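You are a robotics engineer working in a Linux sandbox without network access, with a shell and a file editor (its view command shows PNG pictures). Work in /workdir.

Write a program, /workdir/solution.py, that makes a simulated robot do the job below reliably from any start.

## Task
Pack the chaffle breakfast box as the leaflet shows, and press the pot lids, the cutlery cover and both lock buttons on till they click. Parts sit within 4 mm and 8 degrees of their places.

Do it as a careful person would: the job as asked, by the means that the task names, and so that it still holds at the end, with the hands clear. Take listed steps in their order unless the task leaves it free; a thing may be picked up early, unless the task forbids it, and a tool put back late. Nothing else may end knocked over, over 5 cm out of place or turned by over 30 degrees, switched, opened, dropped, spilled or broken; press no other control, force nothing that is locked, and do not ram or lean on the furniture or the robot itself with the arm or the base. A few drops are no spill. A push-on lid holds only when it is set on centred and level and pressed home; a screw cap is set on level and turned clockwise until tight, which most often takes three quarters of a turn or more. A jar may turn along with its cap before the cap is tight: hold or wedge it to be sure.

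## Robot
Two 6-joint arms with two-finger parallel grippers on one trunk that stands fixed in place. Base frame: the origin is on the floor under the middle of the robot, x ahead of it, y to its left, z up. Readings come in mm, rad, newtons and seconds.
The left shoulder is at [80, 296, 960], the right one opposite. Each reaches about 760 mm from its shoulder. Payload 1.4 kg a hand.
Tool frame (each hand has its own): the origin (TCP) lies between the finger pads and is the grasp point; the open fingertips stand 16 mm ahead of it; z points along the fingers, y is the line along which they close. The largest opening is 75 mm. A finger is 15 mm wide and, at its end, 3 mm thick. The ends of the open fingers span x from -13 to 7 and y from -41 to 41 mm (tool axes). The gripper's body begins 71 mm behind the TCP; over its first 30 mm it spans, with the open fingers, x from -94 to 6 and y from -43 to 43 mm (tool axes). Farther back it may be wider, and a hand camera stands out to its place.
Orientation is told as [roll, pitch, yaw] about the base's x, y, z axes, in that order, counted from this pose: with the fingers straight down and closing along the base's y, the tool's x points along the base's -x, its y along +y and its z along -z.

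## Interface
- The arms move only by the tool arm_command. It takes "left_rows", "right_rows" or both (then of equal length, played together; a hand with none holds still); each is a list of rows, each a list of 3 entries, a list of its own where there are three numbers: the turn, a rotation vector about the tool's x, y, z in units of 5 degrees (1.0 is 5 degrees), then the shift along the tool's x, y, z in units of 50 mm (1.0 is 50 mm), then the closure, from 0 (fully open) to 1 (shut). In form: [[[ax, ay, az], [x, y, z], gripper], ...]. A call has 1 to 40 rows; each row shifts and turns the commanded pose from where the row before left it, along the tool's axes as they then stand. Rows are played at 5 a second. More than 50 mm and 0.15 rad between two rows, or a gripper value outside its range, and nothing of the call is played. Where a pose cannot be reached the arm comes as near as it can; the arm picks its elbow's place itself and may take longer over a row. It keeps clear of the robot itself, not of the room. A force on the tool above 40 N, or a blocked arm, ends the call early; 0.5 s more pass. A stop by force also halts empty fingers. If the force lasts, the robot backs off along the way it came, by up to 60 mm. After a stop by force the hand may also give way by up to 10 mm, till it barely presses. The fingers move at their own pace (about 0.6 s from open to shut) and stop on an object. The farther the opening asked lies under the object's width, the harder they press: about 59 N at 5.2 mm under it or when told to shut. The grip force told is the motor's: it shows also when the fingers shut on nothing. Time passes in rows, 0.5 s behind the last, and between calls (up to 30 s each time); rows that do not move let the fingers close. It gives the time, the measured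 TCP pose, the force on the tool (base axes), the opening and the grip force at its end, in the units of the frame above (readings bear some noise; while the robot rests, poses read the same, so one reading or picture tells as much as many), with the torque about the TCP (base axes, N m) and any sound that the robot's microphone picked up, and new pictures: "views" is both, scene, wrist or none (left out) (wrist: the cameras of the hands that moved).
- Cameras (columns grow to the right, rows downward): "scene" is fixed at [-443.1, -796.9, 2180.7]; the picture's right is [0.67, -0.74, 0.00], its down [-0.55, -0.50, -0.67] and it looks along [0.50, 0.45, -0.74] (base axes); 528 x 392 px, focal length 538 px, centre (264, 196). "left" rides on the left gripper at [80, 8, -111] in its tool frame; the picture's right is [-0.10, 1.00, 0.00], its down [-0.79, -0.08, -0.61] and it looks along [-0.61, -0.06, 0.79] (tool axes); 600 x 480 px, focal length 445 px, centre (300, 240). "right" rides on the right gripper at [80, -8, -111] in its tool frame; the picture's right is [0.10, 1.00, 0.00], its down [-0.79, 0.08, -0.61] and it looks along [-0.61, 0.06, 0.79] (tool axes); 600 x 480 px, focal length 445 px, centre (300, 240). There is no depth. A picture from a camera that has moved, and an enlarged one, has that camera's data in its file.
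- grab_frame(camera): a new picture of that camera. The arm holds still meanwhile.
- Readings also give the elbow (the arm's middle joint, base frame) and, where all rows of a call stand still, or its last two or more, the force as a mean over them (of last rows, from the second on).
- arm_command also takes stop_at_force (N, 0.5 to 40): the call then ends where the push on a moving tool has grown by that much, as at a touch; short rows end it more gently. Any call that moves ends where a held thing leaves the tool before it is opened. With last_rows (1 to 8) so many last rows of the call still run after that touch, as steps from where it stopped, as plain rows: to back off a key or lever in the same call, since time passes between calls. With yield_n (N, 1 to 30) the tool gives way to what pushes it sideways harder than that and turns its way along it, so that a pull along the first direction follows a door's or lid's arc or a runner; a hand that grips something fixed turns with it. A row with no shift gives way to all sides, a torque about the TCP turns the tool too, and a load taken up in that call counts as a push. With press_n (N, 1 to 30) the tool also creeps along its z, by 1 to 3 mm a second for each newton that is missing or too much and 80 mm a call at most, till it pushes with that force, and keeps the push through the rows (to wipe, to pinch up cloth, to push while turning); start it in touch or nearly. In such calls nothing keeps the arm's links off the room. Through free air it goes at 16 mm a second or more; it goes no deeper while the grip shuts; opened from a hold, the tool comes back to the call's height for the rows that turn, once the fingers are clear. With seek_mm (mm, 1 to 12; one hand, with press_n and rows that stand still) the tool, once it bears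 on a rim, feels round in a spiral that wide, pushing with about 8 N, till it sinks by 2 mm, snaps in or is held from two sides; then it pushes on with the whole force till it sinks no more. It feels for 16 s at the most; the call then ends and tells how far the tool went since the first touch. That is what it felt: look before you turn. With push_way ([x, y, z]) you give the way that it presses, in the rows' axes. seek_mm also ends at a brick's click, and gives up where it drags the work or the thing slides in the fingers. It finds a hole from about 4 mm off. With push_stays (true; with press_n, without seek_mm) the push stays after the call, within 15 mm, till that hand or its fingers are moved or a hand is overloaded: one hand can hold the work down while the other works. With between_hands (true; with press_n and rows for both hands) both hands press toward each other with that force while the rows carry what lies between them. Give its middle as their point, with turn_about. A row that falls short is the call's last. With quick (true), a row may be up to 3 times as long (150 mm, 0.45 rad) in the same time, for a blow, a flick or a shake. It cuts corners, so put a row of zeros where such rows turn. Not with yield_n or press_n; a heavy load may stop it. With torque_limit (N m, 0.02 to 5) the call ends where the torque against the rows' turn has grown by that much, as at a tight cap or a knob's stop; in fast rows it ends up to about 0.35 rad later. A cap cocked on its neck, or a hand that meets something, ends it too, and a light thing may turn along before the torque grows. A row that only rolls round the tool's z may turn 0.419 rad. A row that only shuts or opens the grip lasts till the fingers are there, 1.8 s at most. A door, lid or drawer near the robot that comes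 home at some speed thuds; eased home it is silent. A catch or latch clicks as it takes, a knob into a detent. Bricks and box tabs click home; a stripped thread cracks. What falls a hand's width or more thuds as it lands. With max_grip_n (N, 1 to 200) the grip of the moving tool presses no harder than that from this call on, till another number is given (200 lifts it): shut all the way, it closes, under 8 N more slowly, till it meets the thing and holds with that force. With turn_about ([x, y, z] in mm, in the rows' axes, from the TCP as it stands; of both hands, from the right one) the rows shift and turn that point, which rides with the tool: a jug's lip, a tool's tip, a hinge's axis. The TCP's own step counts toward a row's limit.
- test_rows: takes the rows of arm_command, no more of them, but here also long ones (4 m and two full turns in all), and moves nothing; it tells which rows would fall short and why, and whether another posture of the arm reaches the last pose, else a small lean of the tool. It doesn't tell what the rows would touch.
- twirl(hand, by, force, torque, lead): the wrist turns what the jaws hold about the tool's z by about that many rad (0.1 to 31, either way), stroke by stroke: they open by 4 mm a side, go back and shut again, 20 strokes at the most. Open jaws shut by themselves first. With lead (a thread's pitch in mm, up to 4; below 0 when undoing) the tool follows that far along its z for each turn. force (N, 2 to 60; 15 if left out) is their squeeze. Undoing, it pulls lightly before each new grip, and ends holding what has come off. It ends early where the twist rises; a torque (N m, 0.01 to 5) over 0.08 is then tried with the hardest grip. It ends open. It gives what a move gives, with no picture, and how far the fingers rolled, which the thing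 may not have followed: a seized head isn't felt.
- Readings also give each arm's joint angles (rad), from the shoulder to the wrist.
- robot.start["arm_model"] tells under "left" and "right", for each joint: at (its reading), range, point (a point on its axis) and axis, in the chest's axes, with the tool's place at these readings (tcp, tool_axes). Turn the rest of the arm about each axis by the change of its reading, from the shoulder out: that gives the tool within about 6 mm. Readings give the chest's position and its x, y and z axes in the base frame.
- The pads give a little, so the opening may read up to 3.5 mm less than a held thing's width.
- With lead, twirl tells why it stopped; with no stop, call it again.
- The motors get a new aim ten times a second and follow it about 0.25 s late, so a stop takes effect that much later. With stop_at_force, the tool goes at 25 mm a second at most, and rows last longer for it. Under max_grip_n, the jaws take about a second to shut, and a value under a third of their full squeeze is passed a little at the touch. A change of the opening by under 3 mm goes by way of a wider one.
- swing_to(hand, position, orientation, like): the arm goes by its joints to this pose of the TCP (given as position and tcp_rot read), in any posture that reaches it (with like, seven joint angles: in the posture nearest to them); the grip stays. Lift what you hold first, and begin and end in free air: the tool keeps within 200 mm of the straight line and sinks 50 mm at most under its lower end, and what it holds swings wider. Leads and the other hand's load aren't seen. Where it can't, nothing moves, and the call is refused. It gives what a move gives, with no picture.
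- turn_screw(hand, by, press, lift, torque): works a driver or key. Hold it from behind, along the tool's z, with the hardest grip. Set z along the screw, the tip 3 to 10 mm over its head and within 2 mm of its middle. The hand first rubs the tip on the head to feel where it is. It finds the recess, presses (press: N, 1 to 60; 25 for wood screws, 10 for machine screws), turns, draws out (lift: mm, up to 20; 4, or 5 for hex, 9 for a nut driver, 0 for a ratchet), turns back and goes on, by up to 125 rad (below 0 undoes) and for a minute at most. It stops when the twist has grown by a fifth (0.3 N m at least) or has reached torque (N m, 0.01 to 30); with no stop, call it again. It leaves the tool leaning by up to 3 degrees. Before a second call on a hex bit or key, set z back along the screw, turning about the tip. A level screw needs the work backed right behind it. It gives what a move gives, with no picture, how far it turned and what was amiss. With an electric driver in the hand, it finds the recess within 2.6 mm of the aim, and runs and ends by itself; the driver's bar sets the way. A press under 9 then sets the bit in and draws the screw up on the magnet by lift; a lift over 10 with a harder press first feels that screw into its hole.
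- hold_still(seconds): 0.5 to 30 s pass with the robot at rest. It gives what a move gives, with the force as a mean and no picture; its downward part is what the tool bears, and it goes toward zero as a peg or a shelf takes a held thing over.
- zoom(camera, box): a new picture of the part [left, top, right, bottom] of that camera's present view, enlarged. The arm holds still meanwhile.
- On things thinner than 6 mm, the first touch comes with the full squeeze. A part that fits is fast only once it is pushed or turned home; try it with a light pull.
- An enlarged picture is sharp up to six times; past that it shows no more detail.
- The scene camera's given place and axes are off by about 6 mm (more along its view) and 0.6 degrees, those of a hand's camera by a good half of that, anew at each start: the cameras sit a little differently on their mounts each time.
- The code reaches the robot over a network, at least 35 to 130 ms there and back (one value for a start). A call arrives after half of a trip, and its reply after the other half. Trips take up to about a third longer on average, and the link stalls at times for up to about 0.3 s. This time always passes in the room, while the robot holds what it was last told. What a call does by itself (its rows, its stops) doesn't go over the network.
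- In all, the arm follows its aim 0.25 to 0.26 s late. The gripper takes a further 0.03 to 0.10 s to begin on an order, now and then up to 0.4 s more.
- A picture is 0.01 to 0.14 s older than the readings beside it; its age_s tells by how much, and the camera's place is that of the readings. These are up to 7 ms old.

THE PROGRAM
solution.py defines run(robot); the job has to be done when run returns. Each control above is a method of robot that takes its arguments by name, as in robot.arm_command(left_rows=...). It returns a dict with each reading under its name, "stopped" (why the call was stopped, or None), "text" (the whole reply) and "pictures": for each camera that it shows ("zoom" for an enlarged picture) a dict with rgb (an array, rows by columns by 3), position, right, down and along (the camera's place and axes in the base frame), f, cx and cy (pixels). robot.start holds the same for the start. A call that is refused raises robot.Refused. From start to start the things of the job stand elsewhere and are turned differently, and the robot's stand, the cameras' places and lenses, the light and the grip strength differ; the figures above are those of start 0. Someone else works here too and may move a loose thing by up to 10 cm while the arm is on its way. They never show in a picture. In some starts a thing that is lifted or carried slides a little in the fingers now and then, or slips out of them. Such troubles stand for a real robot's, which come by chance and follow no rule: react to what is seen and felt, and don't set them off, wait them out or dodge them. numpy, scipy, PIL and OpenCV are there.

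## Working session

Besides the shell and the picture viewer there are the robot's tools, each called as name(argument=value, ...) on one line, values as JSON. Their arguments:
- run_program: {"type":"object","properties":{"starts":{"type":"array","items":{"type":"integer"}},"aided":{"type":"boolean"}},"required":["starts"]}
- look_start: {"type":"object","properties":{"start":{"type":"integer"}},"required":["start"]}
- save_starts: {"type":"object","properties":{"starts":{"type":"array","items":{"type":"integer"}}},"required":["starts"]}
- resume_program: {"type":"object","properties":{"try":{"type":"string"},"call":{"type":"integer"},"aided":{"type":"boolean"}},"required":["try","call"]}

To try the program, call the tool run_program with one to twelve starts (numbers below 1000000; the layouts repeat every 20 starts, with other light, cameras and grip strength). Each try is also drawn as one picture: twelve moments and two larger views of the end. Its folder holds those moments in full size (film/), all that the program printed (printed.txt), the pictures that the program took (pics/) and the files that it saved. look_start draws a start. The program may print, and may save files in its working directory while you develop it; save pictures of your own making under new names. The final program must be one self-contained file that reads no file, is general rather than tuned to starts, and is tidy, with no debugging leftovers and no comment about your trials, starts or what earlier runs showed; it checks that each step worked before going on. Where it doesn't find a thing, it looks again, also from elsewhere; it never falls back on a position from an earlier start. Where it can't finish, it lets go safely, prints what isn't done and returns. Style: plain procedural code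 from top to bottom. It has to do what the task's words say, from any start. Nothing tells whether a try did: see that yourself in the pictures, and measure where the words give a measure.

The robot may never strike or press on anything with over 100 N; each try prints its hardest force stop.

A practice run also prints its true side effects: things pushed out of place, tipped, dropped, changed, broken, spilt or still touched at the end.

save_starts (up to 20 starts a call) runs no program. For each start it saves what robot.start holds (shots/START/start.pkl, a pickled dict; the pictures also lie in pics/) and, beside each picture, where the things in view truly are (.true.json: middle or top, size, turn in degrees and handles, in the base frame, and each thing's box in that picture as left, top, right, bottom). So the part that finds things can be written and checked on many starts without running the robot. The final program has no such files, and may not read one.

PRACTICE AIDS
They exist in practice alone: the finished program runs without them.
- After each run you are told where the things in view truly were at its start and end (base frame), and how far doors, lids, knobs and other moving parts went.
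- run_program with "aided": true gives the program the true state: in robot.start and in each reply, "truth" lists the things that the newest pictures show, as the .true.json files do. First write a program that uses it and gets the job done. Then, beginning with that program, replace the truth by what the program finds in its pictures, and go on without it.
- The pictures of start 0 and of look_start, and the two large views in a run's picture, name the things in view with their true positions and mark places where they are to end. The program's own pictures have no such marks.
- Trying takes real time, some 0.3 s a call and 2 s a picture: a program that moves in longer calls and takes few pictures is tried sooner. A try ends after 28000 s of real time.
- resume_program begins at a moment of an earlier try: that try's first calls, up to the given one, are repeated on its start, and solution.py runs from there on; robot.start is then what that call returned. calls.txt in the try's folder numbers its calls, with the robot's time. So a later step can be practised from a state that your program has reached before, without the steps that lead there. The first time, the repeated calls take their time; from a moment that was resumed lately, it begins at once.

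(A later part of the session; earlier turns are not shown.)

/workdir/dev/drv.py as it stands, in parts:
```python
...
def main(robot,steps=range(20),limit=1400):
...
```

```bash
cd /workdir; ls; cat solution.py; wc -l src/* dev/core.py; free -m
```

```text
ck
dev
pics
runs
shots
solution.py
src
start0
states
import sys; sys.path.insert(0,'/workdir/dev')
import drv
def run(robot): drv.main(robot,99)
   145 src/a_geometry.py
   126 src/b_models.py
   231 src/c_arm.py
   201 src/d_space.py
   343 src/e_vision.py
   140 src/f_looking.py
   211 src/g_finding.py
   331 src/h_grips.py
   215 src/i_observing.py
   322 src/j_handling.py
   291 src/k_job.py
  2556 dev/core.py
  5112 total
               total        used        free      shared  buff/cache   available
Mem:            3987         286        3792          13          63        3700
Swap:              0           0           0
```

```bash
cd /workdir; cat dev/drv.py; cat dev/dry.py
```

```text
"""development driver: logging, checkpoints, debug pictures"""
import sys; sys.path.insert(0,'/workdir/dev')
from u import *
import resource, core, u, functools, traceback, glob, zlib, json, re
START=os.getcwd().split('start')[-1]; CALLS=[0]; DEPTH=[0]
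def L(*a):
    with open('log.txt','a') as f: print('%6.1f c%d p%d'%(WORLD.get('t') or 0,CALLS[0],len(u.LOG)),' '*DEPTH[0]+' '.join(x if isinstance(x,str) else '%.2f'%x if isinstance(x,float) else str(x) for x in a),file=f)
class Counting:
    def __init__(s,r): s.r=r; s.start=r.start; s.Refused=r.Refused
    def __getattr__(s,n):
        f=getattr(s.r,n)
        def g(**k):
            CALLS[0]+=1
            try: r=f(**k)
            except s.Refused as e: L('REFUSED',n,str(e)[:300]); raise
            tx=r.get('text','')
            extra=[l for l in tx.split('\n') if l.strip() and not re.match(r'(stops so far|t:|left_|right_|\w+ joints allow|chest|picture|truth|\s*(left|right|zoom|scene):)',l)]
            if extra and n not in('grab_frame','zoom','swing_to'): L('TEXT',' | '.join(extra)[:400], *(['q']+[str(r[h+'_joint angles']) for h in SIDE if h+'_rows' in k] if 'reach' in tx else []))
            if 'truth' in r and r['truth']: WORLD['truth']=r['truth']
            return r
        return g
def wrap(name,pre=None,post=None):
    f=getattr(core,name)
    @functools.wraps(f)
    def g(*a,**k):
        if pre: L(name,*pre(*a,**k)); DEPTH[0]+=1
        try: r=f(*a,**k)
        finally: DEPTH[0]-=bool(pre)
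        if post:
            o=post(r,*a,**k)
            if o is not None: L(name+' ->',*o)
        return r
    setattr(core,name,g)
def sd(M): v=unscrew(M); return str(np.r_[v[:3],v[3:]/DEG].round(1))
def tdesc(t): return 'lean%.0f roll%.0f'%(np.degrees(np.arccos(-t[2,2])),np.degrees(np.arcsin(abs(t[2,1]))))
def snap(views,parts,tag):
    ims=[draw(v,[(KINDS[p['kind']],p['pose'],(255,0,255) if k==len(parts)-1 else (0,255,255)) for k,p in enumerate(parts)]) for v in views]
    os.makedirs('dbg',exist_ok=True)
    for v,im in zip(views,ims): cv2.imwrite('dbg/%03d.jpg'%v.get('n',0),im[...,::-1],[cv2.IMWRITE_JPEG_QUALITY,88])
def true_rel(part):
    T=WORLD.get('truth') or []; b=[t for t in T if t['name']=='breakfast box']; box=WORLD['box']['pose']
    c=[t for t in T if NAMES.get(t['name'],t['name'])==part['kind']]
    if not b or not c: return ''
    B=shift(*b[0]['centre'][:2],740)@about(2,b[0]['yaw']*DEG); mine=apply(inverse(box),[centre_of(part)])[0]
    e=min((apply(inverse(B),[t['centre']])[0]-mine for t in c),key=norm); return 'truth-mine '+str(e.round(1))
def hooks():
    record()
    oo=core.observe
    def observe(views,things):
        core.update_held(); b=[p['pose'].copy() for p,_ in things]; r=oo(views,things)
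        L('observe',*['%s s%.2f d%s'%(p['kind'],s,sd(inverse(B)@p['pose'])) for (p,_),s,B in zip(things,r[1],b)],'warp',*[sd(inverse(tool_pose(v['hand']))@r[0][v['hand']]@tool_pose(v['hand'])) for v in views[-1:]],true_rel(things[-1][0]))
        snap(views,[p for p,_ in things],'o'); return r
    core.observe=observe
    sh=core.find_in_hand
    def still_held(part,views):
        g=part['grasp'].copy(); r=sh(part,views); core.update_held(); snap(views,[part],'h')
        if not r or abs(g-part['grasp']).max()>0: L('in_hand',r,'slid',sd(part['grasp']@inverse(g)))
        return r
    core.find_in_hand=still_held
    wrap('grab',lambda h,p,g:(h,p['kind'],centre_of(p).round(),'mark',float(g['mark'][0]),'which',g['which'][0],'span %.0f'%g['span'][0],'' if g['sound'][0] else 'UNSOUND',tdesc(p['pose']@g['tool'][0]),'at',g['grip'][0][:3,3].round(),'slant',str((unscrew(g['tool'][0]@inverse(g['grip'][0]))[3:]/DEG).round())),lambda r,h,p,g:('opening',ARMS[h]['opening']))
    wrap('set_down',lambda p,t,w,b=None:(p['hand'],p['kind'],t['poses'](w)[0][:3,3].round(),'drop',float(t['drop'](w)[0]),tdesc(t['poses'](w)[0]@inverse(p['grasp']))))
    wrap('hand_over',lambda p,plan:(p['hand'],p['kind'],plan['pose'][:3,3].round(),plan['taken']['grip'][0][:3,3].round(),'mark',float(plan['mark'])))
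    wrap('look_for',lambda p:(p['kind'],),lambda r,p:(centre_of(p).round(),p['pose'][2,:3].round(2)))
    wrap('find_box',lambda:(),lambda r:(WORLD['box']['pose'][:3,3].round(),))
    wrap('recover',lambda t:SETBACKS.__setitem__(0,SETBACKS[0]+1) or ('!!!',str(t) if isinstance(t,Setback) else ''.join(traceback.format_exception(t))[-900:],[a['opening'] for a in ARMS.values()]))
    wrap('press_home',lambda p:(p['kind'],),lambda r,p:(r,)); wrap('find_anyhow',None,lambda r,n,*a:(n,[(p[:3,3].round(),p[2,:3].round(2)) for p in r]))
    wrap('let_go',None,lambda r,h,s:(ARMS[h]['opening'],) if s==3 else None)
    ol=core.look_from
    def look_from(*a):
        if WORLD['t']>LIMIT[0]: raise TimeUp()
        return ol(*a)
    core.look_from=look_from
    wrap('lower',None,lambda r,h,g,hs,*a:(np.round(hs,1),'left',float(r),'F',ARMS[h]['force'].round(),'xy',(tool_pose(h)-g)[:2,3].round(1)))
    wrap('settle',None,lambda r,h,g,tol=0.7,*a,**k:(r.round(1),) if norm(r)>tol*1.4 else None)
    wrap('drag',lambda h,t,l,p:(l['kind'],sd(inverse(l['pose'])@p),tdesc(t)),lambda r,h,t,l,p:(centre_of(l).round(),)); wrap('press',lambda h,g,p,n:(h,),lambda r,h,g,p,n:(WORLD['heard']-n,(apply(tool_pose(h),[p])-apply(g,[p]))[0].round(1)))
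    wrap('find_again',None,lambda r,p,v,*a:(p['kind'],r,centre_of(p).round(),float(heading(p['pose'])/DEG)))
    os_=core.send
    def send(hand,*a,**k):
        q0=ARMS[hand]['q'].copy(); a0=ARMS[hand]['aim'].copy(); r=os_(hand,*a,**k)
        with open('sends.pkl','ab') as f: pickle.dump((hand,q0,a0,ARMS[hand]['aim'],ARMS[hand]['q'],ARMS[hand]['force'],sys._getframe(1).f_code.co_name,sys._getframe(2).f_code.co_name,ARMS[hand]['part'] and ARMS[hand]['part']['kind']),f)
        return r
    core.send=send
    wrap('way_down',None,lambda r,*a:(float(top_mark(r)),))
    wrap('box_goal',None,lambda r:(WORLD['box']['pose'][:2,3].round(),r[0][:2,3].round(),[p['kind'] for p in r[1]]))
    wrap('seat_error',None,lambda r,p,s:(p['kind'],r[0].round(1),float(r[1])))
def checkpoint(step):
    WORLD['step']=step; core.read(WORLD['robot'].hold_still(seconds=0.5))
    b=zlib.compress(pickle.dumps((ARMS,{k:v for k,v in WORLD.items() if k!='robot'},PARTS,SIGHTINGS,SPOTS,CALLS[0])),1)
    open('/workdir/ck/%s_%.1f.ck'%(START,WORLD['t']),'wb').write(b); L('=== CHECKPOINT step',step,'call',CALLS[0],'cpu %.0f'%time.process_time(),'rss',resource.getrusage(0).ru_maxrss//1024,time.strftime('%H:%M'))
def restore(name):
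    a,w,p,s,sp,c=pickle.loads(zlib.decompress(open(name,'rb').read())); ARMS.clear(); ARMS.update(a); WORLD.update(w); PARTS[:]=p; SIGHTINGS[:]=s; SPOTS[:]=sp; CALLS[0]=c
def setup(robot):
    hooks(); robot=Counting(robot); t=robot.start['t']
    if t>1:
        restore(min(glob.glob('/workdir/ck/%s_*.ck'%START),key=lambda f:abs(float(f.split('_')[-1][:-3])-t))); WORLD['robot']=robot; core.read(robot.start)
    return robot
class TimeUp(Exception): pass
def prepare(robot):
    robot=setup(robot); core.print=lambda *a:None
    if robot.start['t']<1:
        core.begin(robot); WORLD['tag']='cal'; core.make_ready(); WORLD['tag']='work'; checkpoint(0)
        if int(START)<20 and not os.path.exists('/workdir/states/start'+START): os.makedirs('/workdir/states/start'+START); save_state('/workdir/states/start%s/state.pkl'%START)
def main(robot,steps=range(20),limit=1400):
    k=-1; failed=[]; LIMIT[0]=limit
    try:
        prepare(robot)
        for k in [k for k in steps if k>=WORLD['step']]:
            L('##### STEP',k,STEPS[k][0])
            try: core.persist(core.do_step,*STEPS[k],tries=TRIES[0])
            except TROUBLES as e:
                L('GIVING UP STEP',k,str(e)); failed.append((k,str(e))); core.make_safe()
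                if k in(0,10,11,14): break
                bad=[p for p in PARTS if p['kind']==STEPS[k][0] and not p.get('done')]
                bad=max(bad,key=lambda p:(p['pose'] is None,bool(p.get('lost')),p['pose'] is not None and norm(centre_of(p)-shoulder('left')))); bad.update(done=True,lost=False)
                if bad['pose'] is None: PARTS[:]=[p for p in PARTS if p is not bad]
            checkpoint(k+1)
        core.make_safe(); print('ended, setbacks',SETBACKS[0],'failed',failed)
    except TimeUp: L('TIME UP',k); print('time up at',k,failed)
    except Exception: L(traceback.format_exc()[-1500:]); print('FAILED',k)
TRIES=[4]; SETBACKS=[0]; LIMIT=[1e9]
"""kinematic dry run of the planner: python3 dry.py state.pkl [v]"""
import sys; sys.path.insert(0,'/workdir/dev')
from u import *
import functools,traceback
OUT=[]; W={}
def tdesc(t): return 'l%.0f'%np.degrees(np.arccos(-t[2,2]))
def send(hand,path=(),rest=0,**o):
    arm=ARMS[hand]; path=list(path); W['t']+=0.6+0.2*(len(path)+rest)
    if path: arm['aim']=path[-1]; arm['q']=path[-1].copy()
    want=(1-arm['closure'])*75; arm['opening']=max(want,W.get(hand,0)) if want<0.1 else want
core.STICTION=0*core.STICTION; core.send=send; core.take=lambda h:dict(hand=h); core.resync=lambda h:None
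def observe(views,things): core.update_held(); return {h:np.eye(4) for h in SIDE},[1.]*len(things)
core.observe=observe; core.find_in_hand=lambda p,v:True; core.fit_part=lambda p,*a,**k:(p['pose'],0,1.,99,[])
def press(h,g,p,heard): WORLD['heard']+=1
core.press=press
def wrap(name,f):
    o=getattr(core,name)
    def g(*a,**k): f(*a,**k); return o(*a,**k)
    setattr(core,name,g)
def on_grab(h,p,g): W[h]=g['width'][0]; OUT.append('g%s%s%s%s'%(h[0].upper(),tdesc(p['pose']@g['tool'][0]),'' if g['sound'][0] else '~%.0f'%np.degrees(norm(unscrew(inverse(g['grip'][0])@g['tool'][0])[3:])),'w%d'%g['which'][0] if g['which'][0] and p['kind']!='box' else ''))
def on_ho(p,plan): W[OTHER[p['hand']]]=plan['taken']['width'][0]; OUT.append('HO')
wrap('grab',on_grab); wrap('hand_over',on_ho)
wrap('set_down',lambda p,t,w,b=None:OUT.append(('seat' if b else 'park')+tdesc(t['poses'](w)[0]@inverse(p['grasp']))+('d%.0f'%t['drop'](w)[0] if t['drop'](w)[0]>.5 else '')))
wrap('drag',lambda h,t,l,p:OUT.append('drag%.0f/%.0f'%(norm((p-l['pose'])[:2,3]),unscrew(inverse(l['pose'])@p)[5]/DEG)))
wrap('recover',lambda t:OUT.append('!!'+str(t)+'!!'))
_route=core.route
def route(hand,goal,maps):
    r=_route(hand,goal,maps)
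    if r is None:
        q=np.array([true_joints(hand),goal]); OUT.append('<noroute %s %s head%s gap%s body%s>'%(hand,sys._getframe(2).f_code.co_name,headroom(hand,q,maps).round(),arm_gap(hand,q).round(),body_gap(hand,q).round()))
    return r
core.route=route
core.print=lambda *a:None
def dry(f):
    reset(); load_state(f); W['t']=0; t0=time.process_time()
    for h,a in ARMS.items(): a.update(q=read_joints(h,home(h)),sag=np.zeros(6),opening=75.); a['aim']=a['q'].copy()
    for p in PARTS:
        if 'divider' in p['kind']: p['on']=[s for s in PARTS if s['kind']=='stand'][0]
    res=[]
    try:
        for k,(fn,a) in enumerate([(core.bring_box_near,())]+[(core.do_step,s) for s in STEPS]):
            OUT.clear(); OUT.append('%d%s:'%(k-1,a[0][:2] if a else ''))
            try: core.persist(fn,*a,tries=4)
            finally: res.append(' '.join(OUT))
    except Setback as e: res.append('FAILED '+str(e))
    except Exception: res.append(traceback.format_exc()[-600:])
    if 'v' not in sys.argv: res=[r for r in res if len(r.split())>3 or '~' in r or 'FAIL' in r]
    print(f.split('/')[-2][-7:],'t%.0f cpu%.0f'%(W['t'],time.process_time()-t0),' | '.join(res),flush=True)
if __name__=='__main__':
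    for s in sys.argv[1].split(','): dry(__import__('glob').glob('/workdir/states/start%s/state.pkl'%s)[0])
```

```bash
cd /workdir; cat > solution.py <<'E'
import sys; sys.path.insert(0,'/workdir/dev')
import drv
def run(robot): drv.main(robot)
E
cd dev; (timeout 550 python3 dry.py 5,3,9,17,2 > /tmp/dry1.txt 2>&1 &) ; timeout 550 python3 dry.py 0,8,6,19,12 > /tmp/dry2.txt 2>&1; sleep 10; cat /tmp/dry1.txt /tmp/dry2.txt
```

```text
start5 t678 cpu91 -1: gRl1 parkl1 gLl1 parkl1 gRl6 parkl6 gRl6 parkl6 gRl2 drag163/0 | 0lo: gLl45~21 drag37/-0 gLl45 seatl45 | 3sa: gLl7 HO seatl13 | 5ic: gLl43 parkl43 gRl18 seatl17d26 | 7ch: gLl4w1 HO seatl8d1
start3 t721 cpu76 -1: gRl1 parkl1 gRl1 parkl1 gLl12 parkl12 gRl6 parkl6 gLl25 parkl25 gRl0 drag141/0 | 0lo: gRl59 HO seatl27 | 1sh: gRl66 HO seatl33 | 3sa: gLl0 HO seatl15 | 5ic: gLl64~53 parkl40 gLl44 seatl44d25
start9 t582 cpu46 5ic: gRl36 parkl36 gRl4 seatl4d25 | 9ch: gRl58 parkl58 gRl5 seatl5d1
start17 t648 cpu65 -1: gRl0 parkl0 gRl3 parkl3 gRl1 drag132/0 | 4sa: gLl11 HO seatl13 | 8ch: gRl44 parkl44 gRl10 seatl10 | 9ch: gLl63~43 parkl48 gRl1 seatl1
start2 t660 cpu79 -1: gRl1 parkl1 gLl11 parkl11 gRl2 parkl2 gRl1 parkl1 gRl1 drag160/0 | 0lo: gLl64~17 drag34/0 gLl64 HO seatl27 | 5ic: gLl60 HO seatl21d26 | 9ch: gLl59~34 seatl54d6
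start0 t730 cpu87 -1: gLl1 parkl1 gLl2 parkl2 gRl2 parkl2 gRl0 parkl0 gRl16 drag174/0 | 0lo: gLl55~21 drag42/0 gLl55 seatl55 | 3sa: gLl18 HO seatl15d3 | 4sa: gLl41~44 HO seatl11 | 5ic: gLl20 parkl15 gLl15 seatl15d25 | 9ch: gLl5w1 HO seatl10d6
start8 t669 cpu75 -1: gRl2 parkl2 gRl4 parkl4 gLl1 parkl1 gRl9 parkl9 gLl10 drag129/0 | 0lo: gLl15 drag37/19 gLl38 seatl38 | 5ic: gLl63~43 HO seatl30d24 | 9ch: gLl60~34 parkl50 gLl4 seatl4
start6 t650 cpu75 -1: gRl1 parkl1 gLl0 parkl0 gRl1 parkl1 gRl9 parkl9 gRl19 drag145/0 | 0lo: gLl45 drag38/19 gLl46 seatl46 | 4sa: gLl39 HO seatl18d6 | 9ch: gLl63~55 seatl37d4
start19 t674 cpu80 -1: gLl1 parkl1 gRl1 parkl1 gLl6 parkl6 gRl3 drag150/0 | 0lo: gLl66~18 drag44/-4 gLl67 HO seatl23 | 2sh: gLl63 HO seatl33 | 9ch: gLl56~52 parkl22 gLl3 seatl2
start12 t676 cpu64 -1: gLl0 parkl0 gLl0 parkl0 gLl2 parkl2 gLl1 drag107/0 | 0lo: gLl19~11 drag40/-13 gLl32 seatl32 | 5ic: gLl64~50 parkl43 gLl5 seatl5d24 | 14li: gRl29w1 HO seatl55
```

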